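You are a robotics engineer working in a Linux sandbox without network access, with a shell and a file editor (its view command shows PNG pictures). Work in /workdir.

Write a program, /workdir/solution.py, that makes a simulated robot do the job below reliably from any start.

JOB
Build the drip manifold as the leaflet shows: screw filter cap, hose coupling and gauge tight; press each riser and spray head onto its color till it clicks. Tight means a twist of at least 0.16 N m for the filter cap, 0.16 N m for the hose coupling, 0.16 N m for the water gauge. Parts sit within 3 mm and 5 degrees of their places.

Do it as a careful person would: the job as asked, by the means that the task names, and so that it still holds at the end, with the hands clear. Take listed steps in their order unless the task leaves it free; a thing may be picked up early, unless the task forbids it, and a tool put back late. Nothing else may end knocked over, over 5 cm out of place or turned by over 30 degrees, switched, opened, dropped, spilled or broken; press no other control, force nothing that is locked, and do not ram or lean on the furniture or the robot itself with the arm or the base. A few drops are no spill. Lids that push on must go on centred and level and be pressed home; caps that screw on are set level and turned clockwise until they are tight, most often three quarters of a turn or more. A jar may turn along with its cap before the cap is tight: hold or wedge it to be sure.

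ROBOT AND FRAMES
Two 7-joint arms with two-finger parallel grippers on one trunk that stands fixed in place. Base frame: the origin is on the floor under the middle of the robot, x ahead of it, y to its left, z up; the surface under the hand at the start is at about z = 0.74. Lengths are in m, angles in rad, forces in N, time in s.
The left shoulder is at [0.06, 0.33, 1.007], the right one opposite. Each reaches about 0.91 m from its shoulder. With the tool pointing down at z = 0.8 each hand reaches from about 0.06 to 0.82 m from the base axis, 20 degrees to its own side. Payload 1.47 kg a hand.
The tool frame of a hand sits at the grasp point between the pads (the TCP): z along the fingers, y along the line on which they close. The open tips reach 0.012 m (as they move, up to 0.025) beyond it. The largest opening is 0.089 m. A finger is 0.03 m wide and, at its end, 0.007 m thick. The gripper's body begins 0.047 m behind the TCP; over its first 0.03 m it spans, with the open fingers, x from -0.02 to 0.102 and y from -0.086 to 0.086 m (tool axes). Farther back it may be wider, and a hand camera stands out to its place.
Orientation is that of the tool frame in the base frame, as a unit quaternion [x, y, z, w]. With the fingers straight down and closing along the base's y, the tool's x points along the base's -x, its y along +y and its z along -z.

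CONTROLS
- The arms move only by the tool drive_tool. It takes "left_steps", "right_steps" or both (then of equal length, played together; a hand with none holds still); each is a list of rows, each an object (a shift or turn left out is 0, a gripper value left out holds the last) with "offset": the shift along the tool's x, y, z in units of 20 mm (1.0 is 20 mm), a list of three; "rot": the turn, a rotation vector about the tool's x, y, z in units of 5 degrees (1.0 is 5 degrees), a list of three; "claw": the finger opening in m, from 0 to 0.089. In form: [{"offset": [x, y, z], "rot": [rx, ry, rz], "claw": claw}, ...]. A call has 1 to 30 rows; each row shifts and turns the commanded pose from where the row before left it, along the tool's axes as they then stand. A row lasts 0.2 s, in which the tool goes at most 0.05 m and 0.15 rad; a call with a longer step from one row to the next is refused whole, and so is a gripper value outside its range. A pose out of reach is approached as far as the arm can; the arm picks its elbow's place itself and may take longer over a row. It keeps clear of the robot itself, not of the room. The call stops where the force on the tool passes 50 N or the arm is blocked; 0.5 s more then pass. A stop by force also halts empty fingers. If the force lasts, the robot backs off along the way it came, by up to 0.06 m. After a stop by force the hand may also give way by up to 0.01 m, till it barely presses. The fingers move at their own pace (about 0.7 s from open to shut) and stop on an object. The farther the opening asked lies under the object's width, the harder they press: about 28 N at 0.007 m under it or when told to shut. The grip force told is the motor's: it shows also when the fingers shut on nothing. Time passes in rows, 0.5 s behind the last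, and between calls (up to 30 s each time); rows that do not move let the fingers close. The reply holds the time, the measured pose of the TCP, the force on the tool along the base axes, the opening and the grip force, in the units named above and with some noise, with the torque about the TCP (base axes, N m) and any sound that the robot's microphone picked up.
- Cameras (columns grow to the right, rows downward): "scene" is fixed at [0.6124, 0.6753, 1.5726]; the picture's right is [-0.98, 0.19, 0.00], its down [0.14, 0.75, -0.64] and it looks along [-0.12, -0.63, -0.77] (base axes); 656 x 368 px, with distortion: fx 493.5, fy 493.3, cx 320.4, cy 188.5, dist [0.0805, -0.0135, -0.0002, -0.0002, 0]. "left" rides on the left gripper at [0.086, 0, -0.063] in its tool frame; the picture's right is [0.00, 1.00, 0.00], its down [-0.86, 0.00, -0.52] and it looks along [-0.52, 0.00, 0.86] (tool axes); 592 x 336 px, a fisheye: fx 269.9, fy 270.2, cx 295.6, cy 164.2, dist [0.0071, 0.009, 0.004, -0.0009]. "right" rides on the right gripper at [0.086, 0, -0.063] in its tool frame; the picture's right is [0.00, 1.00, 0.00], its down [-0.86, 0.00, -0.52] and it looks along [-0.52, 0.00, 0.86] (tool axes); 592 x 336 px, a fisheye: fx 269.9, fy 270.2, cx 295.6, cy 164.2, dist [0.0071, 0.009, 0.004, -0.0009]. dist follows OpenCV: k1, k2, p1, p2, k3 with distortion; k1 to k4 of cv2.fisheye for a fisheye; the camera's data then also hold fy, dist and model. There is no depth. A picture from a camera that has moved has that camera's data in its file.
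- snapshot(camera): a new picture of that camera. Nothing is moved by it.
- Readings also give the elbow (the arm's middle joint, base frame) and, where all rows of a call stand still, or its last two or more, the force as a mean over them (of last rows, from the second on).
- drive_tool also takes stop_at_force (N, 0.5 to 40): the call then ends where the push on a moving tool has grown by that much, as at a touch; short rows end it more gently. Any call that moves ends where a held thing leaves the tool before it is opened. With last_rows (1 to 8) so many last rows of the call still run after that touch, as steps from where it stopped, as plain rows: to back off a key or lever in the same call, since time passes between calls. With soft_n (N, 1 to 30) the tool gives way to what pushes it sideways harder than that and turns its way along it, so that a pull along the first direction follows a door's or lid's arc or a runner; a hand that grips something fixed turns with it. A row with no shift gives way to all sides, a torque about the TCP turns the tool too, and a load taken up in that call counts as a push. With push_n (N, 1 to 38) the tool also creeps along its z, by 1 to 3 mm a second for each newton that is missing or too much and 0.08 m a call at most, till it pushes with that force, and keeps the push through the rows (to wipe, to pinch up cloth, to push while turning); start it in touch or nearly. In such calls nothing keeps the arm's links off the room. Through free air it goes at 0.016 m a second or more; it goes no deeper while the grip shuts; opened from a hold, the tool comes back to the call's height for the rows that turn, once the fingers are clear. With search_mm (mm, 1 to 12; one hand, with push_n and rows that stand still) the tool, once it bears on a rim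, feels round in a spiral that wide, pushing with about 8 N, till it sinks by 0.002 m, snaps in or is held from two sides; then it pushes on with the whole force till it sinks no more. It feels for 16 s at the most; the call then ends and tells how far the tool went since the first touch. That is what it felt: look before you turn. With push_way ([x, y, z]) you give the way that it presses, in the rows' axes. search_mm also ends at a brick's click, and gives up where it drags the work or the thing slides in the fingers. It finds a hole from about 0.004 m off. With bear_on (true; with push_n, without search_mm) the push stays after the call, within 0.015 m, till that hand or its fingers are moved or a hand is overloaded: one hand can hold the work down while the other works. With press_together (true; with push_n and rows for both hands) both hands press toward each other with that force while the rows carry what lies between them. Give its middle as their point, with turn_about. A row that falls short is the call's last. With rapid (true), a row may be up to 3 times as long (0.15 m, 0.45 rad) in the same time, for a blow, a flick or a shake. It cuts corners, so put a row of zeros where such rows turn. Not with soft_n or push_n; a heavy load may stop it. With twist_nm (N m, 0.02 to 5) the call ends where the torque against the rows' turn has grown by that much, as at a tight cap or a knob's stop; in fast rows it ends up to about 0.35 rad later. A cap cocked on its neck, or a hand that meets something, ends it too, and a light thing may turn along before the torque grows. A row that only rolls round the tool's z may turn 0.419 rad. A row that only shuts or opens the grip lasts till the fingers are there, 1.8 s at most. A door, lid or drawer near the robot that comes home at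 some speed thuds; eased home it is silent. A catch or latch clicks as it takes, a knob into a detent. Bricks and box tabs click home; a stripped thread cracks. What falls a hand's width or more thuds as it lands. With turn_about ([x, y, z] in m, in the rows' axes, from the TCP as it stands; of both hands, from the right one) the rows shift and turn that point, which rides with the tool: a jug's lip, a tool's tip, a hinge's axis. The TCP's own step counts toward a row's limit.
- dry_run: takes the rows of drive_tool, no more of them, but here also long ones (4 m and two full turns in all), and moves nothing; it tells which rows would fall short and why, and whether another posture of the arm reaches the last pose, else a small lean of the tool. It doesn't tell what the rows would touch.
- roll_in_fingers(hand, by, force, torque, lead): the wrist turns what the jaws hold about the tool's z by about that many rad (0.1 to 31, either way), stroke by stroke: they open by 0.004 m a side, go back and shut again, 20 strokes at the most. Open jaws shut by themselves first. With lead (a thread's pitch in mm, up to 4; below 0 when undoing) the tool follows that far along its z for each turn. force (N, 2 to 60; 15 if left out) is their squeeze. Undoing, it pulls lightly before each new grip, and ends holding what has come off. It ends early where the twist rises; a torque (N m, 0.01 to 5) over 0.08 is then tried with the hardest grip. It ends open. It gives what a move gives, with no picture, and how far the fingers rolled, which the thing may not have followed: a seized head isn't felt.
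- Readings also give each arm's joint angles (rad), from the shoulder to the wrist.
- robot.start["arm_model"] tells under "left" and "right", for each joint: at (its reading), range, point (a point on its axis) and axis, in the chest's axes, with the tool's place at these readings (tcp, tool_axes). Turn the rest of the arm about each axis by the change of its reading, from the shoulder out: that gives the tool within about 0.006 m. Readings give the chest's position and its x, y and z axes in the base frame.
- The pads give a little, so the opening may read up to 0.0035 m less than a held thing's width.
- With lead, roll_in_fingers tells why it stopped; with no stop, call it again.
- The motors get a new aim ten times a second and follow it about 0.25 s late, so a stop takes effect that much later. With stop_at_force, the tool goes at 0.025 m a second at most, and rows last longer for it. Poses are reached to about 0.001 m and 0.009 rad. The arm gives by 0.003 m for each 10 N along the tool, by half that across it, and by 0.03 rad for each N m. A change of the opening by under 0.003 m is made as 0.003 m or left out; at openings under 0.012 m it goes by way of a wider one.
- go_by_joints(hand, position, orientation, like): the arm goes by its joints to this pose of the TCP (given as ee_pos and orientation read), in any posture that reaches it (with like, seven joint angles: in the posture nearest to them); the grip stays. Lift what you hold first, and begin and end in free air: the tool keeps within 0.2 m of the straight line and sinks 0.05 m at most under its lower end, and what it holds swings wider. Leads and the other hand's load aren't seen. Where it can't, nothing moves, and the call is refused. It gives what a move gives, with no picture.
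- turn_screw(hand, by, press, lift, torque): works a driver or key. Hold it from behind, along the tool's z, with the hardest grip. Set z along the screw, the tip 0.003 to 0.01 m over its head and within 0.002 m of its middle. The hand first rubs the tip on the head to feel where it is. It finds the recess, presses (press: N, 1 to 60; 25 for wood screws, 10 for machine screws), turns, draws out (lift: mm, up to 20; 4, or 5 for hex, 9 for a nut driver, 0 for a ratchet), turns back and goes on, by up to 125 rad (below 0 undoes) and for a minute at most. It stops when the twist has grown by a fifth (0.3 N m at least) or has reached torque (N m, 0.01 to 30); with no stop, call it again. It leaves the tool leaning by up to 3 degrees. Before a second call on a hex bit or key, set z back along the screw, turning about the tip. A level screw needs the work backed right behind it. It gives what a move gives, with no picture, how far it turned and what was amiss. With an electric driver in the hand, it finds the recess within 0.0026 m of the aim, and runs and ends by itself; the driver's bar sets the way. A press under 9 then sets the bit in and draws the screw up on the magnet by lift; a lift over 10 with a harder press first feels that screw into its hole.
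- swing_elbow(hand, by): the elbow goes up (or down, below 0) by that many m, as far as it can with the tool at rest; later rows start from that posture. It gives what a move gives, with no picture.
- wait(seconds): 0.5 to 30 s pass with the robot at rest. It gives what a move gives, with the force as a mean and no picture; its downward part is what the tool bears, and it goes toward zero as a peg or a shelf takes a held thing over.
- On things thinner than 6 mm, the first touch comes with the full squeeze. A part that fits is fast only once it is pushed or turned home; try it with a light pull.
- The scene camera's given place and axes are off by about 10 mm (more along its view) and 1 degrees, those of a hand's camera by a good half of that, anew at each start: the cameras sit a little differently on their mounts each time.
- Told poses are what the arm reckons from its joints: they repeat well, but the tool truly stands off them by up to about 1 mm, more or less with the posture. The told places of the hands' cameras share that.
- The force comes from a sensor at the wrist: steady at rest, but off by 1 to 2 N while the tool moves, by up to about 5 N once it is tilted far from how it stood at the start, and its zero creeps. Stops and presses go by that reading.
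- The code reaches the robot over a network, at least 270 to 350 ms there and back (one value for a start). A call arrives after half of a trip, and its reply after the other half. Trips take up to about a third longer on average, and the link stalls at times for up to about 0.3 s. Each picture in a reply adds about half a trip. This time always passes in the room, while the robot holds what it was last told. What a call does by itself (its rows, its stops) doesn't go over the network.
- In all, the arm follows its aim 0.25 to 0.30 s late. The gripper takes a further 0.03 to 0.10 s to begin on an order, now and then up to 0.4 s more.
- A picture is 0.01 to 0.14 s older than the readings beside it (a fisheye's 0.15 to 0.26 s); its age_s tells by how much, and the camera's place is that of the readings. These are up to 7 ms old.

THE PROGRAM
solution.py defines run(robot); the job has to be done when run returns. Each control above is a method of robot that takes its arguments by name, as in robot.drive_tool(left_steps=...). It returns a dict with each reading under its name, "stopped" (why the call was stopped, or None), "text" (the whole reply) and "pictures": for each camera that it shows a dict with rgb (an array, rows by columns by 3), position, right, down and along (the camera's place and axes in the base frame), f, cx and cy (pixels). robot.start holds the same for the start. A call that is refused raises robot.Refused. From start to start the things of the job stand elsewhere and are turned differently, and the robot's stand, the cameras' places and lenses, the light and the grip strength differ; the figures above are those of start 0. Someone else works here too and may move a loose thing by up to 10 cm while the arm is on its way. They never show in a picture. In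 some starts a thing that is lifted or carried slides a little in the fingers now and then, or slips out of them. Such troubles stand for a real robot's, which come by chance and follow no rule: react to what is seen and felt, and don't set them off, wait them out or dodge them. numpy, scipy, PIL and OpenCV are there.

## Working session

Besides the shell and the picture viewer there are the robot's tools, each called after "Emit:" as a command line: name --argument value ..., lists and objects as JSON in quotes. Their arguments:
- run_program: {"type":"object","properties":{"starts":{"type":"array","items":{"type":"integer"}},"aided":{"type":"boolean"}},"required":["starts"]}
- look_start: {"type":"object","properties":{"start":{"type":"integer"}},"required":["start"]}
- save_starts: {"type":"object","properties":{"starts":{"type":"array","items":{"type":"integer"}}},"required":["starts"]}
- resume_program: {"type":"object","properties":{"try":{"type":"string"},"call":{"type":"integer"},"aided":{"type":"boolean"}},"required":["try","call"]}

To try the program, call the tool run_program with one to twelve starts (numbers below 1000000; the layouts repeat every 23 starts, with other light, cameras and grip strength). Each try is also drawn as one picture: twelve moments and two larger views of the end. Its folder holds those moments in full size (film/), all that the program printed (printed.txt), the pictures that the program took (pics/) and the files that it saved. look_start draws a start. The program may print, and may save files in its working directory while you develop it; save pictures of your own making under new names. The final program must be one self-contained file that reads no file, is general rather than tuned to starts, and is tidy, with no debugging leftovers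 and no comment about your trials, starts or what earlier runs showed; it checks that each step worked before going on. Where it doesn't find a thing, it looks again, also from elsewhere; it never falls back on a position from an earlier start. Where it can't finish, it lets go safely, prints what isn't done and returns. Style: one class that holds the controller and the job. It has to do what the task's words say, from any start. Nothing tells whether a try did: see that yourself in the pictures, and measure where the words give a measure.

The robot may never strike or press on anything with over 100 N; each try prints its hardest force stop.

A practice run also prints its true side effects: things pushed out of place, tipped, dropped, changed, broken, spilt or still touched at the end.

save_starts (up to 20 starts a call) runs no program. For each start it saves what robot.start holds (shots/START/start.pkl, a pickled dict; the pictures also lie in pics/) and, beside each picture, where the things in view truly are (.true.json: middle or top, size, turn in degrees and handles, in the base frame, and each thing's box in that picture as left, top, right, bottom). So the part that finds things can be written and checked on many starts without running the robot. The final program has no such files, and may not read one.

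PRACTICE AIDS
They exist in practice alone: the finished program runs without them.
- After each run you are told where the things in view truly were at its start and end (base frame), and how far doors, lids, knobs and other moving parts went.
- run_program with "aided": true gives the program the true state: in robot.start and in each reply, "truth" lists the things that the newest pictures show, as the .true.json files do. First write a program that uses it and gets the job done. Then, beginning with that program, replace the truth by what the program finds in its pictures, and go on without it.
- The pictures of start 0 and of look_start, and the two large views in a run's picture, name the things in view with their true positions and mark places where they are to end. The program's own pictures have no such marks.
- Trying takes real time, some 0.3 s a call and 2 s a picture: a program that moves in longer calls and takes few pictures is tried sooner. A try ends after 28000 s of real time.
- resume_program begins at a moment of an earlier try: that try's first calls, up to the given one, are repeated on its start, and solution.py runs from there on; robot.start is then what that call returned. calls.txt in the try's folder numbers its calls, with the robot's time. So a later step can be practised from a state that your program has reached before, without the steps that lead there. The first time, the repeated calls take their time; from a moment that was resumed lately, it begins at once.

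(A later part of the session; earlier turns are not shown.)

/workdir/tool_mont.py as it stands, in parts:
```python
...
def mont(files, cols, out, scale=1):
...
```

Emit:
run_program --starts '[212,213,214,215,216,217,218,219,220,221,222,230]'

```text
start 212: the program ran to its end; ended at 1014 s after 538 calls; force stops 0; side effects: none; picture: runs/052_start212/film.png
truly, at the start (base frame, m): drip manifold middle [0.639, 0.129, 0.78], turned -91.0 degrees; filter screen middle [0.535, 0.14, 0.763], turned 92.0 degrees; filter cap middle [0.479, 0.374, 0.754], turned -48.0 degrees; hose coupling middle [0.478, 0.301, 0.753], turned 69.0 degrees; water gauge middle [0.673, 0.366, 0.759], turned 167.0 degrees; red riser middle [0.751, -0.191, 0.748], turned -106.0 degrees; red spray head middle [0.529, 0.041, 0.748], turned 67.0 degrees; yellow riser middle [0.651, -0.147, 0.787], turned -90.0 degrees; yellow spray head middle [0.527, -0.071, 0.748], turned 26.0 degrees; green riser middle [0.489, -0.147, 0.795], turned -90.0 degrees; green spray head middle [0.463, 0.098, 0.748], turned -8.0 degrees; blue riser middle [0.597, -0.147, 0.802], turned -90.0 degrees; blue spray head middle [0.717, -0.144, 0.748], turned -96.0 degrees; riser block middle [0.57, -0.147, 0.749], turned -90.0 degrees; gauge block middle [0.505, 0.22, 0.748], turned -90.0 degrees
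truly, at the end (base frame, m): drip manifold middle [0.639, 0.131, 0.78], turned -91.0 degrees; filter cap middle [0.64, 0.216, 0.824], turned -66.0 degrees; hose coupling middle [0.641, 0.281, 0.822], turned 113.0 degrees; water gauge middle [0.639, 0.146, 0.813], turned 148.0 degrees; red riser middle [0.638, 0.091, 0.823], turned 153.0 degrees; red spray head middle [0.638, 0.091, 0.858], turned 164.0 degrees; yellow riser middle [0.638, 0.054, 0.831], turned -76.0 degrees; yellow spray head middle [0.638, 0.054, 0.873], turned -166.0 degrees; green riser middle [0.637, 0.017, 0.838], turned -4.0 degrees; green spray head middle [0.637, 0.017, 0.888], turned 179.0 degrees; blue riser middle [0.636, -0.02, 0.846], turned -107.0 degrees; blue spray head middle [0.636, -0.02, 0.903], turned 179.0 degrees
Setback: the filter screen is not where it was.
The manifold is built.

start 213: the program ran to its end; ended at 1540 s after 767 calls; force stops 1, the hardest at 50 N; side effects: none; picture: runs/052_start213/film.png
truly, at the start (base frame, m): drip manifold middle [0.632, -0.035, 0.78], turned -90.0 degrees; filter screen middle [0.581, 0.256, 0.763], turned -107.0 degrees; filter cap middle [0.758, 0.28, 0.754], turned -127.0 degrees; hose coupling middle [0.419, 0.031, 0.753], turned -23.0 degrees; water gauge middle [0.525, 0.065, 0.759], turned -76.0 degrees; red riser middle [0.48, -0.205, 0.748], turned 166.0 degrees; red spray head middle [0.472, -0.021, 0.748], turned -146.0 degrees; yellow riser middle [0.647, -0.313, 0.787], turned -92.0 degrees; yellow spray head middle [0.438, -0.221, 0.748], turned 91.0 degrees; green riser middle [0.485, -0.309, 0.795], turned -92.0 degrees; green spray head middle [0.522, -0.125, 0.748], turned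 -39.0 degrees; blue riser middle [0.593, -0.312, 0.802], turned -92.0 degrees; blue spray head middle [0.749, -0.349, 0.748], turned 154.0 degrees; gauge block middle [0.49, 0.052, 0.748], turned -62.0 degrees; riser block middle [0.566, -0.311, 0.749], turned -92.0 degrees; manifold leaflet middle [0.794, -0.029, 0.873], turned -89.0 degrees
truly, at the end (base frame, m): drip manifold middle [0.633, -0.033, 0.78], turned -90.0 degrees; filter cap middle [0.633, 0.052, 0.824], turned -119.0 degrees; hose coupling middle [0.633, 0.117, 0.822], turned 172.0 degrees; water gauge middle [0.633, -0.018, 0.813], turned -18.0 degrees; blue riser middle [0.633, -0.184, 0.846], turned -61.0 degrees; blue spray head middle [0.749, -0.349, 0.748], turned 154.0 degrees; thumb nut middle [0.49, 0.413, 0.747], turned -90.0 degrees; chain sprocket middle [0.548, 0.515, 0.749], turned -90.0 degrees; thumb nut middle [0.56, 0.433, 0.747], turned -90.0 degrees; shaft bridge middle [0.475, 0.695, 0.745], turned -90.0 degrees
Setback: the green spray head is not on its port.
Setback: there is no room to grasp the green spray head.
Setback: there is no room to grasp the green spray head.
Setback: there is no room to grasp the green spray head.
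Setback: there is no room to grasp the green spray head.
Setback: there is no room to grasp the green spray head.
Setback: there is no room to grasp the green spray head.
Setback: there is no room to grasp the green spray head.
Setback: the green spray head is nowhere to be seen.
Setback: there is no room to grasp the green spray head.
Setback: there is no room to grasp the green spray head.
Setback: there is no room to grasp the green spray head.
Setback: there is no room to grasp the green spray head.
Setback: there is no room to grasp the green spray head.
Setback: there is no room to grasp the green spray head.
Setback: there is no room to grasp the green spray head.
Not done: green spray head, blue spray head.

start 214: the program ran to its end; ended at 1031 s after 566 calls; force stops 0; side effects: none; picture: runs/052_start214/film.png
truly, at the start (base frame, m): drip manifold middle [0.632, -0.085, 0.78], turned -90.0 degrees; filter screen middle [0.533, 0.187, 0.763], turned 167.0 degrees; filter cap middle [0.436, -0.076, 0.754], turned -110.0 degrees; hose coupling middle [0.469, 0.145, 0.753], turned -40.0 degrees; water gauge middle [0.496, 0.262, 0.759], turned -163.0 degrees; red riser middle [0.542, -0.311, 0.748], turned -86.0 degrees; red spray head middle [0.67, 0.155, 0.748], turned -35.0 degrees; yellow riser middle [0.619, -0.367, 0.787], turned -84.0 degrees; yellow spray head middle [0.503, -0.11, 0.748], turned 75.0 degrees; green riser middle [0.458, -0.382, 0.795], turned -84.0 degrees; green spray head middle [0.682, -0.349, 0.748], turned -121.0 degrees; blue riser middle [0.566, -0.372, 0.802], turned -84.0 degrees; blue spray head middle [0.789, -0.332, 0.748], turned 67.0 degrees; gauge block middle [0.505, 0.02, 0.748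], turned -90.0 degrees; thumb nut middle [0.49, 0.363, 0.747], turned -90.0 degrees; riser block middle [0.539, -0.374, 0.749], turned -84.0 degrees
truly, at the end (base frame, m): drip manifold middle [0.632, -0.081, 0.78], turned -90.0 degrees; filter cap middle [0.631, 0.004, 0.824], turned -136.0 degrees; hose coupling middle [0.631, 0.069, 0.822], turned 119.0 degrees; water gauge middle [0.632, -0.066, 0.813], turned -128.0 degrees; red riser middle [0.632, -0.121, 0.823], turned -153.0 degrees; red spray head middle [0.632, -0.121, 0.858], turned -165.0 degrees; yellow riser middle [0.632, -0.158, 0.831], turned -41.0 degrees; yellow spray head middle [0.632, -0.158, 0.873], turned -164.0 degrees; green riser middle [0.633, -0.195, 0.838], turned -100.0 degrees; green spray head middle [0.633, -0.195, 0.888], turned -179.0 degrees; blue riser middle [0.633, -0.232, 0.846], turned -86.0 degrees; blue spray head middle [0.633, -0.232, 0.903], turned -76.0 degrees; riser block middle [0.538, -0.374, 0.749], turned -84.0 degrees
The manifold is built.

start 215: the program ran to its end; ended at 994 s after 566 calls; force stops 0; side effects: none; picture: runs/052_start215/film.png
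truly, at the start (base frame, m): drip manifold middle [0.621, 0.066, 0.78], turned -88.0 degrees; filter screen middle [0.518, -0.038, 0.763], turned -44.0 degrees; filter cap middle [0.502, 0.24, 0.754], turned -156.0 degrees; hose coupling middle [0.653, 0.324, 0.753], turned -135.0 degrees; water gauge middle [0.448, -0.119, 0.759], turned -19.0 degrees; red riser middle [0.54, 0.041, 0.748], turned 154.0 degrees; red spray head middle [0.46, 0.056, 0.748], turned 138.0 degrees; yellow riser middle [0.693, -0.293, 0.787], turned -98.0 degrees; yellow spray head middle [0.482, -0.192, 0.748], turned 116.0 degrees; green riser middle [0.533, -0.271, 0.795], turned -98.0 degrees; green spray head middle [0.532, -0.108, 0.748], turned 32.0 degrees; blue riser middle [0.64, -0.286, 0.802], turned -98.0 degrees; blue spray head middle [0.525, -0.198, 0.748], turned -150.0 degrees; gauge block middle [0.505, 0.12, 0.748], turned -90.0 degrees; riser block middle [0.613, -0.282, 0.749], turned -98.0 degrees; thumb nut middle [0.49, 0.463, 0.747], turned -90.0 degrees
truly, at the end (base frame, m): drip manifold middle [0.621, 0.066, 0.78], turned -88.0 degrees; filter cap middle [0.617, 0.151, 0.824], turned 168.0 degrees; hose coupling middle [0.615, 0.216, 0.822], turned 100.0 degrees; water gauge middle [0.62, 0.081, 0.813], turned 32.0 degrees; red riser middle [0.622, 0.026, 0.823], turned -134.0 degrees; red spray head middle [0.622, 0.026, 0.858], turned 154.0 degrees; yellow riser middle [0.623, -0.011, 0.831], turned -80.0 degrees; yellow spray head middle [0.623, -0.011, 0.873], turned -178.0 degrees; green riser middle [0.625, -0.048, 0.838], turned -80.0 degrees; green spray head middle [0.625, -0.048, 0.888], turned -163.0 degrees; blue riser middle [0.626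, -0.085, 0.846], turned -65.0 degrees; blue spray head middle [0.626, -0.085, 0.903], turned -178.0 degrees
The manifold is built.

start 216: the program ran to its end; ended at 1065 s after 567 calls; force stops 1, the hardest at 50 N; side effects: none; picture: runs/052_start216/film.png
truly, at the start (base frame, m): drip manifold middle [0.702, -0.007, 0.78], turned -92.0 degrees; filter screen middle [0.723, 0.243, 0.763], turned 81.0 degrees; filter cap middle [0.718, 0.35, 0.754], turned -179.0 degrees; hose coupling middle [0.624, 0.324, 0.753], turned -163.0 degrees; water gauge middle [0.592, 0.199, 0.759], turned -19.0 degrees; red riser middle [0.594, -0.157, 0.748], turned -102.0 degrees; red spray head middle [0.595, -0.318, 0.748], turned 70.0 degrees; yellow riser middle [0.737, -0.254, 0.787], turned -95.0 degrees; yellow spray head middle [0.59, 0.049, 0.748], turned -128.0 degrees; green riser middle [0.576, -0.24, 0.795], turned -95.0 degrees; green spray head middle [0.875, -0.268, 0.748], turned 105.0 degrees; blue riser middle [0.683, -0.249, 0.802], turned -95.0 degrees; blue spray head middle [0.536, 0.067, 0.748], turned 27.0 degrees; gauge block middle [0.605, 0.12, 0.748], turned -90.0 degrees
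truly, at the end (base frame, m): drip manifold middle [0.699, -0.005, 0.78], turned -92.0 degrees; filter cap middle [0.702, 0.08, 0.824], turned 174.0 degrees; hose coupling middle [0.703, 0.145, 0.822], turned 130.0 degrees; water gauge middle [0.7, 0.01, 0.813], turned 30.0 degrees; red riser middle [0.698, -0.045, 0.823], turned -178.0 degrees; red spray head middle [0.698, -0.045, 0.858], turned 162.0 degrees; yellow riser middle [0.697, -0.082, 0.831], turned -98.0 degrees; yellow spray head middle [0.697, -0.082, 0.873], turned 178.0 degrees; green riser middle [0.696, -0.119, 0.838], turned -113.0 degrees; green spray head middle [0.696, -0.119, 0.888], turned -137.0 degrees; blue riser middle [0.695, -0.156, 0.846], turned -70.0 degrees; blue spray head middle [0.695, -0.156, 0.903], turned 178.0 degrees; end cap middle [0.57, 0.55, 0.747], turned -90.0 degrees; thumb nut middle [0.59, 0.463, 0.747], turned -90.0 degrees
The manifold is built.

start 217: the program ran to its end; ended at 931 s after 536 calls; force stops 0; side effects: none; picture: runs/052_start217/film.png
truly, at the start (base frame, m): drip manifold middle [0.625, 0.081, 0.78], turned -89.0 degrees; filter screen middle [0.457, 0.107, 0.763], turned -37.0 degrees; filter cap middle [0.574, 0.454, 0.754], turned 112.0 degrees; hose coupling middle [0.472, 0.05, 0.753], turned 75.0 degrees; water gauge middle [0.651, 0.306, 0.759], turned 21.0 degrees; red riser middle [0.607, -0.207, 0.748], turned -114.0 degrees; red spray head middle [0.527, 0.103, 0.748], turned 49.0 degrees; yellow riser middle [0.651, -0.147, 0.787], turned -90.0 degrees; yellow spray head middle [0.536, -0.076, 0.748], turned -54.0 degrees; green riser middle [0.489, -0.147, 0.795], turned -90.0 degrees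; green spray head middle [0.49, 0.305, 0.748], turned 48.0 degrees; blue riser middle [0.597, -0.147, 0.802], turned -90.0 degrees; blue spray head middle [0.534, -0.015, 0.748], turned 104.0 degrees; gauge block middle [0.505, 0.22, 0.748], turned -90.0 degrees; riser block middle [0.57, -0.147, 0.749], turned -90.0 degrees; manifold leaflet middle [0.799, 0.115, 0.873], turned -90.0 degrees
truly, at the end (base frame, m): drip manifold middle [0.62, 0.081, 0.78], turned -89.0 degrees; filter cap middle [0.619, 0.166, 0.824], turned 88.0 degrees; hose coupling middle [0.618, 0.231, 0.822], turned 116.0 degrees; water gauge middle [0.619, 0.096, 0.813], turned 19.0 degrees; red riser middle [0.62, 0.041, 0.823], turned 180.0 degrees; red spray head middle [0.62, 0.041, 0.858], turned 165.0 degrees; yellow riser middle [0.62, 0.004, 0.831], turned -76.0 degrees; yellow spray head middle [0.62, 0.004, 0.873], turned -164.0 degrees; green riser middle [0.621, -0.033, 0.838], turned -134.0 degrees; green spray head middle [0.621, -0.033, 0.888], turned -164.0 degrees; blue riser middle [0.621, -0.07, 0.846], turned -93.0 degrees; blue spray head middle [0.621, -0.07, 0.903], turned -74.0 degrees; thumb nut middle [0.49, 0.563, 0.747], turned -90.0 degrees; thumb nut middle [0.56, 0.583, 0.747], turned -90.0 degrees
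The manifold is built.

start 218: the program ran to its end; ended at 1059 s after 579 calls; force stops 0; side effects: none; picture: runs/052_start218/film.png
truly, at the start (base frame, m): drip manifold middle [0.67, -0.012, 0.78], turned -135.0 degrees; filter screen middle [0.841, 0.364, 0.763], turned -162.0 degrees; filter cap middle [0.606, 0.093, 0.754], turned 108.0 degrees; hose coupling middle [0.792, 0.216, 0.753], turned -142.0 degrees; water gauge middle [0.454, -0.045, 0.759], turned -117.0 degrees; red riser middle [0.59, -0.338, 0.748], turned -63.0 degrees; red spray head middle [0.567, -0.294, 0.748], turned -21.0 degrees; yellow riser middle [0.465, -0.199, 0.787], turned -123.0 degrees; yellow spray head middle [0.509, 0.03, 0.748], turned -125.0 degrees; green riser middle [0.329, -0.11, 0.795], turned -123.0 degrees; green spray head middle [0.469, -0.114, 0.748], turned 169.0 degrees; blue riser middle [0.419, -0.169, 0.802], turned -123.0 degrees; blue spray head middle [0.736, 0.174, 0.748], turned -170.0 degrees; gauge block middle [0.654, 0.152, 0.748], turned -135.0 degrees; riser block middle [0.397, -0.155, 0.749], turned -123.0 degrees
truly, at the end (base frame, m): drip manifold middle [0.669, -0.011, 0.78], turned -135.0 degrees; filter cap middle [0.729, 0.049, 0.824], turned 139.0 degrees; hose coupling middle [0.774, 0.095, 0.822], turned 129.0 degrees; water gauge middle [0.679, -0.001, 0.813], turned -149.0 degrees; red riser middle [0.59, -0.34, 0.748], turned -63.0 degrees; red spray head middle [0.567, -0.294, 0.748], turned -21.0 degrees; yellow riser middle [0.465, -0.199, 0.787], turned -123.0 degrees; yellow spray head middle [0.509, 0.03, 0.748], turned -125.0 degrees; green riser middle [0.329, -0.11, 0.795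], turned -123.0 degrees; green spray head middle [0.469, -0.114, 0.748], turned 169.0 degrees; blue riser middle [0.419, -0.169, 0.802], turned -123.0 degrees; blue spray head middle [0.736, 0.174, 0.748], turned -170.0 degrees
Setback: the fingers missed the red riser.
Setback: the fingers missed the red riser.
Setback: the fingers missed the red riser.
Setback: the fingers missed the red riser.
Setback: the fingers missed the red riser.
Setback: the fingers missed the red riser.
Setback: the fingers missed the red riser.
Setback: the fingers missed the red riser.
Setback: the fingers missed the red riser.
Setback: the fingers missed the red riser.
Setback: the fingers missed the red riser.
Setback: the fingers missed the red riser.
Setback: the fingers missed the red riser.
Setback: the fingers missed the red riser.
Setback: the fingers missed the red riser.
Setback: the fingers missed the red riser.
Setback: the fingers missed the red riser.
Setback: the fingers missed the red riser.
Setback: the fingers missed the red riser.
Setback: the fingers missed the red riser.
Not done: red riser, yellow riser, green riser, blue riser, red spray head, yellow spray head, green spray head, blue spray head.

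start 219: the program ran to its end; ended at 1017 s after 569 calls; force stops 0; side effects: none; picture: runs/052_start219/film.png
truly, at the start (base frame, m): drip manifold middle [0.629, 0.031, 0.78], turned -90.0 degrees; filter screen middle [0.451, 0.311, 0.763], turned -107.0 degrees; filter cap middle [0.637, 0.377, 0.754], turned 19.0 degrees; hose coupling middle [0.538, 0.316, 0.753], turned -126.0 degrees; water gauge middle [0.414, 0.058, 0.759], turned 38.0 degrees; red riser middle [0.616, -0.256, 0.748], turned -108.0 degrees; red spray head middle [0.469, -0.277, 0.748], turned 9.0 degrees; yellow riser middle [0.651, -0.197, 0.787], turned -90.0 degrees; yellow spray head middle [0.523, 0.022, 0.748], turned -66.0 degrees; green riser middle [0.489, -0.197, 0.795], turned -90.0 degrees; green spray head middle [0.46, -0.053, 0.748], turned 56.0 degrees; blue riser middle [0.597, -0.197, 0.802], turned -90.0 degrees; blue spray head middle [0.52, 0.102, 0.748], turned 48.0 degrees; riser block middle [0.57, -0.197, 0.749], turned -90.0 degrees; gauge block middle [0.505, 0.17, 0.748], turned -90.0 degrees
truly, at the end (base frame, m): drip manifold middle [0.63, 0.031, 0.78], turned -91.0 degrees; filter cap middle [0.63, 0.116, 0.824], turned 4.0 degrees; hose coupling middle [0.631, 0.181, 0.822], turned 46.0 degrees; water gauge middle [0.63, 0.046, 0.813], turned 104.0 degrees; red spray head middle [0.629, -0.009, 0.858], turned 165.0 degrees; yellow riser middle [0.629, -0.046, 0.831], turned -78.0 degrees; yellow spray head middle [0.629, -0.046, 0.873], turned 164.0 degrees; green riser middle [0.629, -0.083, 0.838], turned -123.0 degrees; green spray head middle [0.629, -0.083, 0.888], turned -152.0 degrees; blue riser middle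 [0.628, -0.12, 0.846], turned -95.0 degrees; blue spray head middle [0.628, -0.12, 0.903], turned -165.0 degrees; thumb nut middle [0.49, 0.513, 0.747], turned -90.0 degrees; end cap middle [0.47, 0.6, 0.747], turned -90.0 degrees; thumb nut middle [0.56, 0.533, 0.747], turned -90.0 degrees; chain sprocket middle [0.548, 0.615, 0.749], turned -90.0 degrees
Setback: the hose coupling slipped from the fingers.
The manifold is built.

start 220: the program ran to its end; ended at 1015 s after 558 calls; force stops 0; side effects: none; picture: runs/052_start220/film.png
truly, at the start (base frame, m): drip manifold middle [0.605, 0.001, 0.78], turned -90.0 degrees; filter screen middle [0.764, 0.319, 0.763], turned -133.0 degrees; filter cap middle [0.46, 0.218, 0.754], turned 80.0 degrees; hose coupling middle [0.612, 0.294, 0.753], turned 72.0 degrees; water gauge middle [0.637, 0.386, 0.759], turned 133.0 degrees; red riser middle [0.517, -0.145, 0.748], turned 145.0 degrees; red spray head middle [0.439, 0.036, 0.748], turned -99.0 degrees; yellow riser middle [0.623, -0.26, 0.787], turned -85.0 degrees; yellow spray head middle [0.47, -0.189, 0.748], turned 15.0 degrees; green riser middle [0.462, -0.275, 0.795], turned -85.0 degrees; green spray head middle [0.482, 0.01, 0.748], turned 5.0 degrees; blue riser middle [0.569, -0.265, 0.802], turned -85.0 degrees; blue spray head middle [0.806, -0.278, 0.748], turned -143.0 degrees; riser block middle [0.542, -0.268, 0.749], turned -85.0 degrees; gauge block middle [0.505, 0.12, 0.748], turned -90.0 degrees; thumb nut middle [0.49, 0.463, 0.747], turned -90.0 degrees
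truly, at the end (base frame, m): drip manifold middle [0.606, 0.0, 0.78], turned -90.0 degrees; filter cap middle [0.606, 0.085, 0.824], turned 110.0 degrees; hose coupling middle [0.606, 0.15, 0.822], turned 143.0 degrees; water gauge middle [0.606, 0.015, 0.813], turned 100.0 degrees; red riser middle [0.605, -0.04, 0.823], turned -163.0 degrees; red spray head middle [0.605, -0.04, 0.858], turned 180.0 degrees; yellow riser middle [0.605, -0.077, 0.831], turned -85.0 degrees; yellow spray head middle [0.605, -0.076, 0.873], turned -164.0 degrees; green riser middle [0.605, -0.114, 0.838], turned -39.0 degrees; green spray head middle [0.605, -0.114, 0.888], turned -166.0 degrees; blue riser middle [0.605, -0.151, 0.846], turned -13.0 degrees; blue spray head middle [0.605, -0.151, 0.903], turned -122.0 degrees; end cap middle [0.47, 0.55, 0.747], turned -90.0 degrees; thumb nut middle [0.49, 0.463, 0.747], turned -90.0 degrees; thumb nut middle [0.56, 0.483, 0.747], turned -90.0 degrees; chain sprocket middle [0.548, 0.565, 0.749], turned -90.0 degrees
The manifold is built.

start 221: the program ran to its end; ended at 1017 s after 584 calls; force stops 1, the hardest at 50 N; side effects: none; picture: runs/052_start221/film.png
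truly, at the start (base frame, m): drip manifold middle [0.632, -0.035, 0.78], turned -90.0 degrees; filter screen middle [0.549, 0.257, 0.763], turned 68.0 degrees; filter cap middle [0.639, 0.31, 0.754], turned 139.0 degrees; hose coupling middle [0.542, -0.074, 0.753], turned 174.0 degrees; water gauge middle [0.449, 0.291, 0.759], turned 4.0 degrees; red riser middle [0.48, -0.134, 0.748], turned -115.0 degrees; red spray head middle [0.53, -0.172, 0.748], turned 51.0 degrees; yellow riser middle [0.657, -0.332, 0.787], turned -95.0 degrees; yellow spray head middle [0.493, -0.088, 0.748], turned 9.0 degrees; green riser middle [0.496, -0.316, 0.795], turned -95.0 degrees; green spray head middle [0.796, -0.292, 0.748], turned -53.0 degrees; blue riser middle [0.603, -0.327, 0.802], turned -95.0 degrees; blue spray head middle [0.598, 0.175, 0.748], turned 84.0 degrees; gauge block middle [0.505, 0.07, 0.748], turned -90.0 degrees; riser block middle [0.576, -0.324, 0.749], turned -95.0 degrees; thumb nut middle [0.49, 0.413, 0.747], turned -90.0 degrees
truly, at the end (base frame, m): drip manifold middle [0.635, -0.029, 0.78], turned -90.0 degrees; filter cap middle [0.635, 0.056, 0.824], turned 121.0 degrees; hose coupling middle [0.635, 0.121, 0.822], turned 84.0 degrees; water gauge middle [0.635, -0.014, 0.813], turned 17.0 degrees; red riser middle [0.635, -0.069, 0.823], turned -179.0 degrees; red spray head middle [0.635, -0.069, 0.858], turned 149.0 degrees; yellow riser middle [0.635, -0.106, 0.831], turned -83.0 degrees; yellow spray head middle [0.635, -0.106, 0.873], turned 59.0 degrees; green riser middle [0.634, -0.143, 0.838], turned -66.0 degrees; green spray head middle [0.634, -0.143, 0.888], turned 180.0 degrees; blue riser middle [0.634, -0.18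, 0.846], turned -83.0 degrees; blue spray head middle [0.634, -0.18, 0.903], turned -59.0 degrees; end cap middle [0.47, 0.5, 0.747], turned -90.0 degrees; thumb nut middle [0.49, 0.413, 0.747], turned -90.0 degrees; chain sprocket middle [0.548, 0.515, 0.749], turned -90.0 degrees; thumb nut middle [0.56, 0.433, 0.747], turned -90.0 degrees
Setback: the yellow spray head is not where it was.
The manifold is built.

start 222: the program ran to its end; ended at 994 s after 566 calls; force stops 0; side effects: none; picture: runs/052_start222/film.png
truly, at the start (base frame, m): drip manifold middle [0.57, 0.144, 0.78], turned -95.0 degrees; filter screen middle [0.496, 0.502, 0.763], turned -116.0 degrees; filter cap middle [0.435, 0.055, 0.754], turned -177.0 degrees; hose coupling middle [0.401, 0.359, 0.753], turned -67.0 degrees; water gauge middle [0.414, 0.47, 0.759], turned 71.0 degrees; red riser middle [0.434, -0.067, 0.748], turned -107.0 degrees; red spray head middle [0.518, -0.208, 0.748], turned -36.0 degrees; yellow riser middle [0.575, -0.154, 0.787], turned -91.0 degrees; yellow spray head middle [0.597, 0.374, 0.748], turned 2.0 degrees; green riser middle [0.413, -0.151, 0.795], turned -91.0 degrees; green spray head middle [0.495, -0.066, 0.748], turned 156.0 degrees; blue riser middle [0.521, -0.153, 0.802], turned -91.0 degrees; blue spray head middle [0.454, 0.32, 0.748], turned 73.0 degrees; riser block middle [0.494, -0.152, 0.749], turned -91.0 degrees; gauge block middle [0.455, 0.22, 0.748], turned -90.0 degrees
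truly, at the end (base frame, m): drip manifold middle [0.567, 0.144, 0.78], turned -95.0 degrees; filter cap middle [0.574, 0.229, 0.824], turned -146.0 degrees; water gauge middle [0.568, 0.159, 0.813], turned 27.0 degrees; red riser middle [0.563, 0.104, 0.823], turned 172.0 degrees; red spray head middle [0.563, 0.104, 0.858], turned 171.0 degrees; yellow riser middle [0.56, 0.067, 0.831], turned -96.0 degrees; yellow spray head middle [0.56, 0.067, 0.874], turned -170.0 degrees; green riser middle [0.557, 0.03, 0.838], turned -38.0 degrees; green spray head middle [0.556, 0.03, 0.888], turned -159.0 degrees; blue riser middle [0.553, -0.007, 0.846], turned -82.0 degrees; blue spray head middle [0.553, -0.007, 0.903], turned -124.0 degrees; thumb nut middle [0.44, 0.563, 0.747], turned -90.0 degrees; thumb nut middle [0.51, 0.583, 0.747], turned -90.0 degrees; chain sprocket middle [0.498, 0.665, 0.749], turned -90.0 degrees; motor capacitor middle [0.595, 0.56, 0.766], turned -90.0 degrees; gauge block middle [0.455, 0.22, 0.748], turned -90.0 degrees
The manifold is built.

start 230: the program ran to its end; ended at 1332 s after 733 calls; force stops 0; side effects: none; picture: runs/052_start230/film.png
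truly, at the start (base frame, m): drip manifold middle [0.683, -0.013, 0.78], turned -135.0 degrees; filter screen middle [0.607, 0.037, 0.763], turned 178.0 degrees; filter cap middle [0.767, 0.223, 0.754], turned -107.0 degrees; hose coupling middle [0.682, 0.242, 0.753], turned 143.0 degrees; water gauge middle [0.503, 0.082, 0.759], turned 14.0 degrees; red riser middle [0.509, -0.045, 0.748], turned -133.0 degrees; red spray head middle [0.367, -0.039, 0.748], turned 33.0 degrees; yellow riser middle [0.498, -0.231, 0.787], turned -141.0 degrees; yellow spray head middle [0.591, 0.138, 0.748], turned -113.0 degrees; green riser middle [0.396, -0.105, 0.795], turned -141.0 degrees; green spray head middle [0.327, -0.08, 0.748], turned 26.0 degrees; blue riser middle [0.464, -0.189, 0.802], turned -141.0 degrees; blue spray head middle [0.543, -0.319, 0.748], turned -50.0 degrees; riser block middle [0.447, -0.168, 0.749], turned -141.0 degrees; gauge block middle [0.654, 0.152, 0.748], turned -135.0 degrees; manifold leaflet middle [0.787, -0.13, 0.873], turned -135.0 degrees
truly, at the end (base frame, m): drip manifold middle [0.681, -0.013, 0.78], turned -135.0 degrees; filter cap middle [0.741, 0.048, 0.824], turned -128.0 degrees; hose coupling middle [0.787, 0.093, 0.822], turned 127.0 degrees; water gauge middle [0.691, -0.002, 0.813], turned -29.0 degrees; red riser middle [0.653, -0.041, 0.823], turned 152.0 degrees; red spray head middle [0.652, -0.041, 0.858], turned 135.0 degrees; yellow riser middle [0.626, -0.067, 0.831], turned -128.0 degrees; yellow spray head middle [0.626, -0.067, 0.873], turned 119.0 degrees; green riser middle [0.6, -0.093, 0.838], turned -157.0 degrees; green spray head middle [0.6, -0.093, 0.888], turned 120.0 degrees; blue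 riser middle [0.574, -0.119, 0.846], turned -141.0 degrees; blue spray head middle [0.574, -0.119, 0.903], turned 104.0 degrees
Setback: the blue spray head does not go onto its port.
The manifold is built.
```

```bash
cd /workdir; ls runs/052_start218/pics | grep png | sed 's/.png//' | tr '\n' ' '; echo; awk '{printf "%s:%s:%s ", $1,$2,substr($4,1,2)}' runs/052_start218/calls.txt | fold -w 200 | tail -45 | head -16; ls runs/052_start218/film
```

```text
000_left 000_right 000_scene 006_left 010_left 013_left 017_left 020_left 024_left 027_left 034_right 038_right 042_right 045_right 049_right 052_right 056_right 065_left 067_left 071_left 076_left 078_left 083_left 086_left 091_left 093_left 097_left 102_left 104_left 107_left 114_left 227_left 229_left 232_left 236_left 238_left 242_left 248_left 373_left 375_left 378_left 383_left 385_left 388_left 395_left 447_right 449_right 456_right 458_right 466_right 468_right 475_right 477_right 484_right 486_right 494_right 496_right 503_right 505_right 512_right 514_right 521_right 523_right 531_right 533_right 540_right 542_right 549_right 551_right 558_right 561_right 568_right 570_right 577_right 579_right 586_right 588_right 595_right 598_right 605_right 607_right 614_right 616_right 623_right 625_right 
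1:1.4:dr 2:5.1:dr 3:5.6:dr 4:8.6:dr 5:8.9:sn 6:9.6:dr 7:14.6:dr 8:14.9:sn 9:15.6:dr 10:18.6:dr 11:18.9:sn 12:19.6:dr 13:21.6:dr 14:21.9:sn 15:22.6:dr 16:25.4:dr 17:25.7:sn 18:26.4:dr 19:29.4:dr 20:29.
7:sn 21:30.3:dr 22:34.0:dr 23:34.3:sn 24:35.0:dr 25:41.7:dr 26:42.1:dr 27:46.6:dr 28:46.9:sn 29:47.5:dr 30:50.0:dr 31:50.4:sn 32:51.0:dr 33:53.6:dr 34:53.9:sn 35:54.5:dr 36:56.6:dr 37:57.1:sn 38:57.7:
dr 39:60.2:dr 40:60.5:sn 41:61.1:dr 42:63.9:dr 43:64.3:sn 44:64.9:dr 45:68.4:dr 46:68.7:sn 47:89.7:dr 48:95.3:dr 49:96.8:dr 50:97.2:dr 51:102.3:dr 52:102.6:sn 53:105.5:dr 54:105.8:sn 55:108.0:dr 56:10
9.5:dr 57:109.8:sn 58:111.4:dr 59:111.9:dr 60:116.6:dr 61:116.9:sn 62:119.0:dr 63:119.3:sn 64:120.9:dr 65:122.9:dr 66:125.0:dr 67:125.3:sn 68:127.2:dr 69:128.9:dr 70:129.2:sn 71:130.1:dr 72:131.9:dr 7
3:133.2:dr 74:133.5:sn 75:136.4:dr 76:136.7:sn 77:138.9:dr 78:140.9:dr 79:141.2:sn 80:142.9:dr 81:143.3:dr 82:146.4:dr 83:146.7:sn 84:148.8:dr 85:149.2:sn 86:150.7:dr 87:152.7:dr 88:153.1:sn 89:155.0:
dr 90:156.7:dr 91:157.2:dr 92:161.1:dr 93:162.1:dr 94:162.4:sn 95:164.7:dr 96:166.7:dr 97:168.0:dr 98:172.4:dr 99:173.5:dr 100:174.7:dr 101:177.8:dr 102:179.1:dr 103:180.9:dr 104:182.1:dr 105:188.8:dr
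 106:189.8:dr 107:191.1:dr 108:195.7:dr 109:197.0:dr 110:198.8:dr 111:200.0:dr 112:205.2:dr 113:206.3:dr 114:207.6:dr 115:210.6:dr 116:211.9:dr 117:213.9:dr 118:215.2:dr 119:222.0:dr 120:223.7:dr 121:
228.2:dr 122:229.4:dr 123:231.2:dr 124:232.5:dr 125:238.6:dr 126:239.7:dr 127:240.9:dr 128:244.8:dr 129:246.1:dr 130:248.1:dr 131:249.3:dr 132:253.5:dr 133:254.5:dr 134:255.8:dr 135:258.7:dr 136:259.9
:dr 137:261.8:dr 138:263.0:dr 139:268.3:dr 140:269.4:dr 141:270.5:dr 142:271.7:dr 143:272.9:dr 144:276.4:dr 145:277.6:dr 146:279.4:dr 147:280.7:dr 148:285.8:dr 149:286.8:dr 150:287.9:dr 151:289.1:dr 1
52:292.4:dr 153:293.7:dr 154:295.5:dr 155:296.8:dr 156:302.3:dr 157:303.3:dr 158:304.6:dr 159:308.4:dr 160:309.6:dr 161:311.4:dr 162:312.7:dr 163:318.0:dr 164:319.6:dr 165:324.1:dr 166:325.4:dr 167:32
7.4:dr 168:328.7:dr 169:335.2:dr 170:336.3:dr 171:337.3:dr 172:338.6:dr 173:343.1:dr 174:344.4:dr 175:346.2:dr 176:347.4:dr 177:353.1:dr 178:354.4:dr 179:358.8:dr 180:360.1:dr 181:362.1:dr 182:363.4:d
r 183:366.1:dr 184:367.2:dr 185:368.2:dr 186:369.3:dr 187:370.6:dr 188:372.2:dr 189:373.7:dr 190:374.1:dr 191:379.2:dr 192:379.5:sn 193:382.4:dr 194:382.8:sn 195:385.1:dr 196:386.3:dr 197:386.7:sn 198
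:388.3:dr 199:388.8:dr 200:394.6:dr 201:395.0:sn 202:397.1:dr 203:397.4:sn 204:399.0:dr 205:401.0:dr 206:401.4:sn 207:403.3:dr 208:404.9:dr 209:405.6:dr 210:412.4:dr 211:414.0:dr 212:414.3:sn 213:416.
6:dr 214:417.9:dr 215:419.1:dr 216:423.8:dr 217:425.3:dr 218:428.7:dr 219:430.0:dr 220:431.5:dr 221:432.7:dr 222:437.2:dr 223:438.3:dr 224:439.5:dr 225:442.6:dr 226:443.9:dr 227:445.4:dr 228:446.6:dr 
229:450.1:dr 230:451.4:dr 231:454.8:dr 232:456.1:dr 233:457.6:dr 234:458.8:dr 235:463.4:dr 236:464.5:dr 237:465.8:dr 238:468.6:dr 239:469.9:dr 240:471.2:dr 241:472.4:dr 242:473.8:dr 243:475.0:dr 244:4
76.1:dr 245:477.1:dr 246:478.4:dr 247:479.9:dr 248:481.1:dr 249:482.4:dr 250:483.6:dr 251:487.3:dr 252:488.3:dr 253:489.6:dr 254:492.3:dr 255:493.5:dr 256:494.8:dr 257:496.1:dr 258:499.9:dr 259:501.2:
00_0s.png
01_42s.png
02_95s.png
03_123s.png
04_173s.png
05_253s.png
06_359s.png
07_496s.png
08_689s.png
09_812s.png
10_951s.png
11_1059s.png
```

View /workdir/runs/052_start213/film.png

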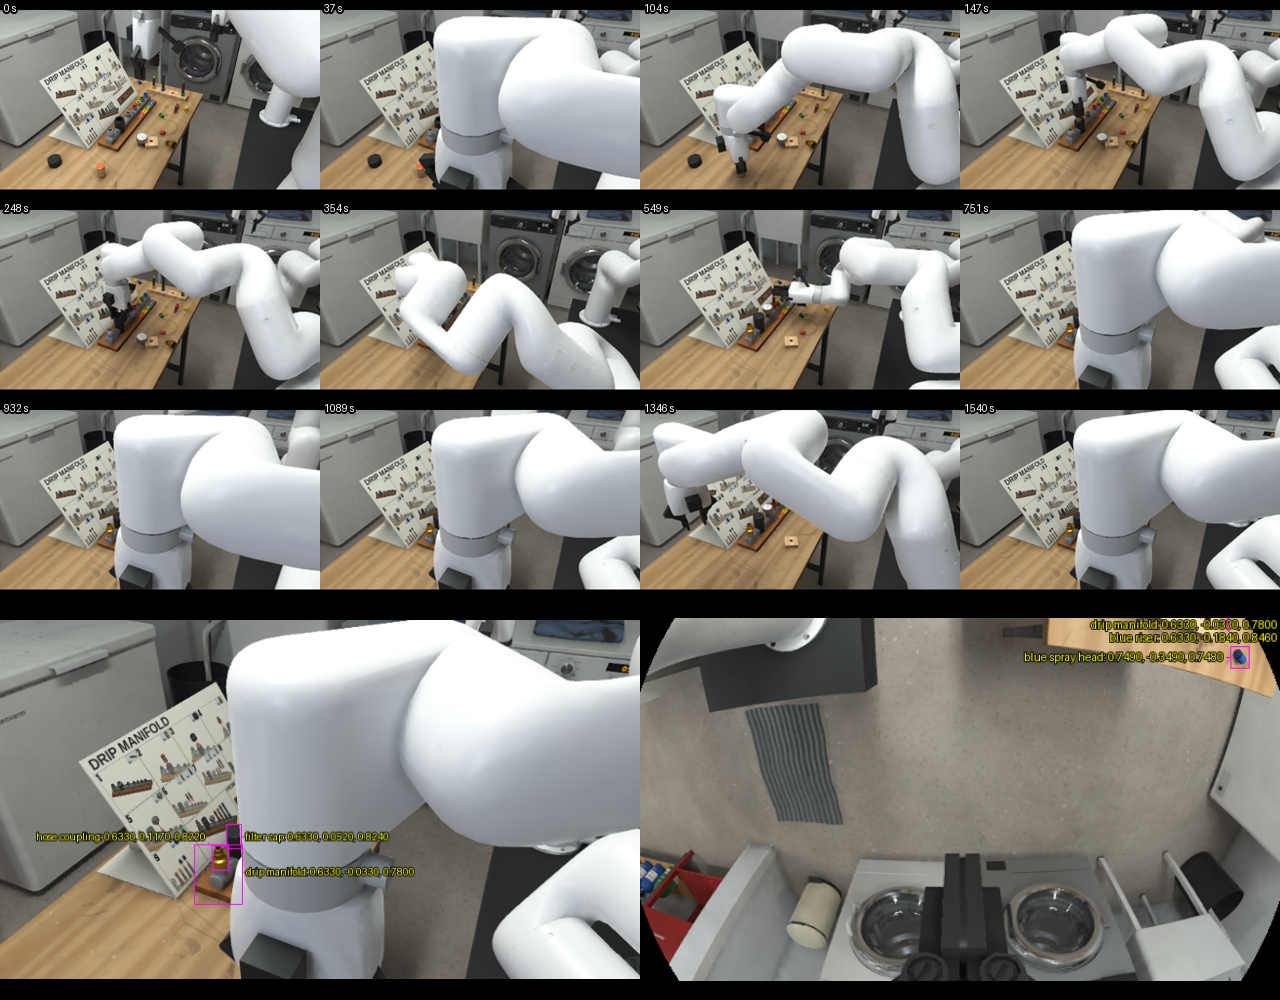

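```bash
cd /workdir && ls runs/052_start213/pics | grep png | sed 's/.png//;s/_right/r/;s/_left/l/' | tr '\n' ' ' | tail -c 700; echo; cat tool_mont.py; ./py - <<'EOF'
import tool_mont
d='runs/052_start218/pics/'
tool_mont.mont([d+n+'.png' for n in ('447_right','449_right','456_right','458_right')],2,'v/m1.png',1.0)
EOF
```

```text
173r 175r 178r 189l 229l 232l 235l 239l 241l 244l 252l 295l 297l 300l 304l 306l 310l 317l 333r 335r 338r 342r 344r 348r 355r 369r 371r 374r 379r 381r 384r 390r 407r 409r 412r 416r 418r 422r 428r 442r 444r 447r 451r 453r 459r 466r 475l 477l 480l 485l 487l 493l 502r 521l 523l 526l 530l 532l 535l 542l 547r 550r 553r 556r 559r 563r 568l 571l 574l 579r 583r 586r 589r 592r 595r 598r 601r 604r 610l 613l 616l 621r 624r 627r 630r 634r 637r 640r 645l 648l 651l 656r 660r 663r 666r 669r 672r 675r 680l 683l 686l 692r 695r 698r 701r 704r 707r 712l 715l 718l 724r 727r 730r 733r 736r 739r 742r 747l 750l 754l 759r 762r 765r 768r 771r 774r 777r 783l 786l 789l 794r 797r 800r 803r 806r 809r 815l 818l 821l 826r 
import cv2, numpy as np, sys
def mont(files, cols, out, scale=1):
    ims=[cv2.imread(f) if isinstance(f,str) else f for f in files]
    h=max(i.shape[0] for i in ims); w=max(i.shape[1] for i in ims)
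    rows=(len(ims)+cols-1)//cols
    M=np.zeros((rows*h,cols*w,3),np.uint8)
    for k,i in enumerate(ims):
        M[k//cols*h:k//cols*h+i.shape[0],k%cols*w:k%cols*w+i.shape[1]]=i
    if scale!=1: M=cv2.resize(M,None,fx=scale,fy=scale,interpolation=cv2.INTER_CUBIC)
    cv2.imwrite(out,M)
import glob, pickle
def snaps(run,pat='*'):
    return [pickle.load(open(f,'rb')) for f in sorted(glob.glob(glob.glob('runs/%03d_*'%run)[0]+'/snap_*_%s.pkl'%pat))]
def bgr(d): return np.ascontiguousarray(d['pic']['rgb'][...,::-1])
```

View /workdir/v/m1.png

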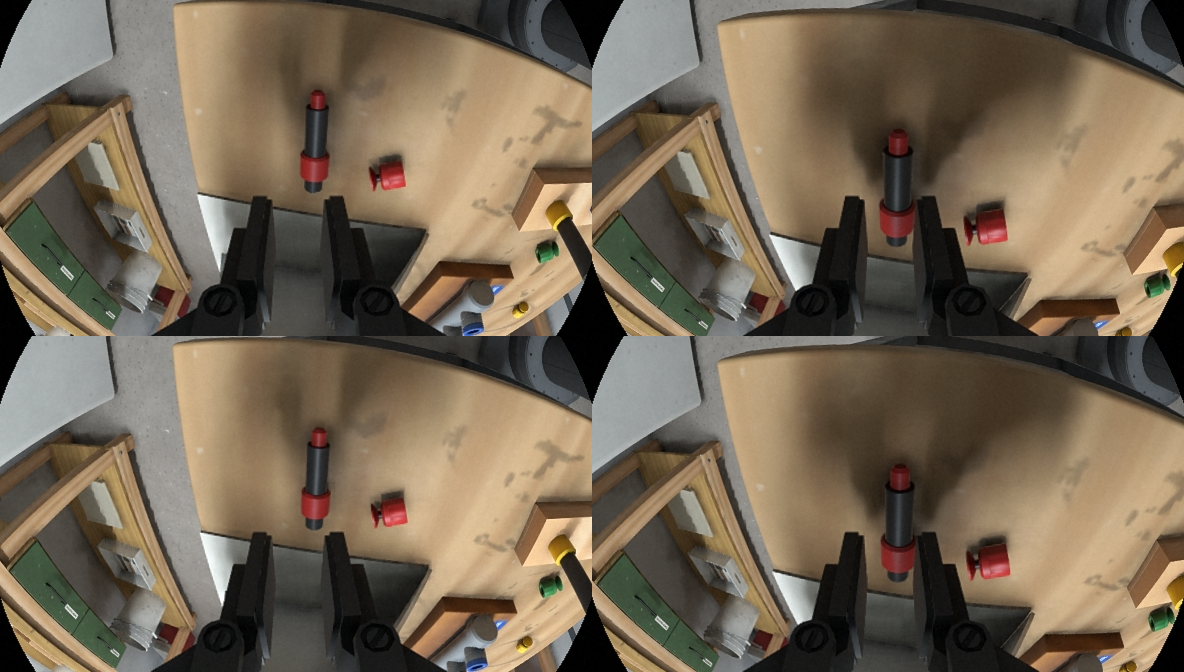

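```bash
cd /workdir && ./py - <<'EOF'
import tool_mont
d='runs/052_start213/pics/'
tool_mont.mont([d+n+'.png' for n in ('526_left','530_left','532_left','535_left','542_left','547_right','550_right','553_right')],2,'v/m1.png',1.0)
EOF
awk '{printf "%s:%s:%s ", $1,$2,substr($4,1,2)}' runs/052_start213/calls.txt | tr ' ' '\n' | sed -n '440,530p' | tr '\n' ' '
```

```text
440:800.8:dr 441:802.8:dr 442:804.8:dr 443:806.9:dr 444:807.2:sn 445:809.0:dr 446:810.7:dr 447:811.2:dr 448:818.1:dr 449:820.3:dr 450:820.7:dr 451:825.1:dr 452:826.5:dr 453:826.8:sn 454:828.5:dr 455:831.1:dr 456:832.3:dr 457:833.6:dr 458:834.8:dr 459:836.0:dr 460:837.3:dr 461:838.5:dr 462:839.8:dr 463:841.0:dr 464:842.2:dr 465:844.0:dr 466:844.5:dr 467:848.8:dr 468:849.2:dr 469:854.8:dr 470:856.0:dr 471:856.3:sn 472:859.3:dr 473:859.6:sn 474:861.8:dr 475:863.3:dr 476:863.6:sn 477:865.2:dr 478:865.6:dr 479:872.5:dr 480:872.7:sn 481:875.0:dr 482:875.3:sn 483:876.8:dr 484:878.8:dr 485:879.1:sn 486:880.6:dr 487:882.2:dr 488:882.7:dr 489:887.0:dr 490:888.2:dr 491:888.5:sn 492:889.2:dr 493:895.8:dr 494:896.2:dr 495:900.1:dr 496:900.4:sn 497:901.8:dr 498:905.4:dr 499:905.7:sn 500:907.8:dr 501:911.9:dr 502:912.1:sn 503:914.4:dr 504:918.5:dr 505:918.8:sn 506:921.3:dr 507:925.5:dr 508:925.8:sn 509:928.3:dr 510:931.9:dr 511:932.2:sn 512:935.0:dr 513:939.0:dr 514:939.5:dr 515:943.3:dr 516:943.5:sn 517:946.3:dr 518:950.0:dr 519:950.2:sn 520:953.1:dr 521:957.2:dr 522:957.5:sn 523:963.8:dr 524:967.0:dr 525:967.4:dr 526:972.0:dr 527:972.3:sn 528:977.6:dr 529:981.7:dr 530:982.0:sn 
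```

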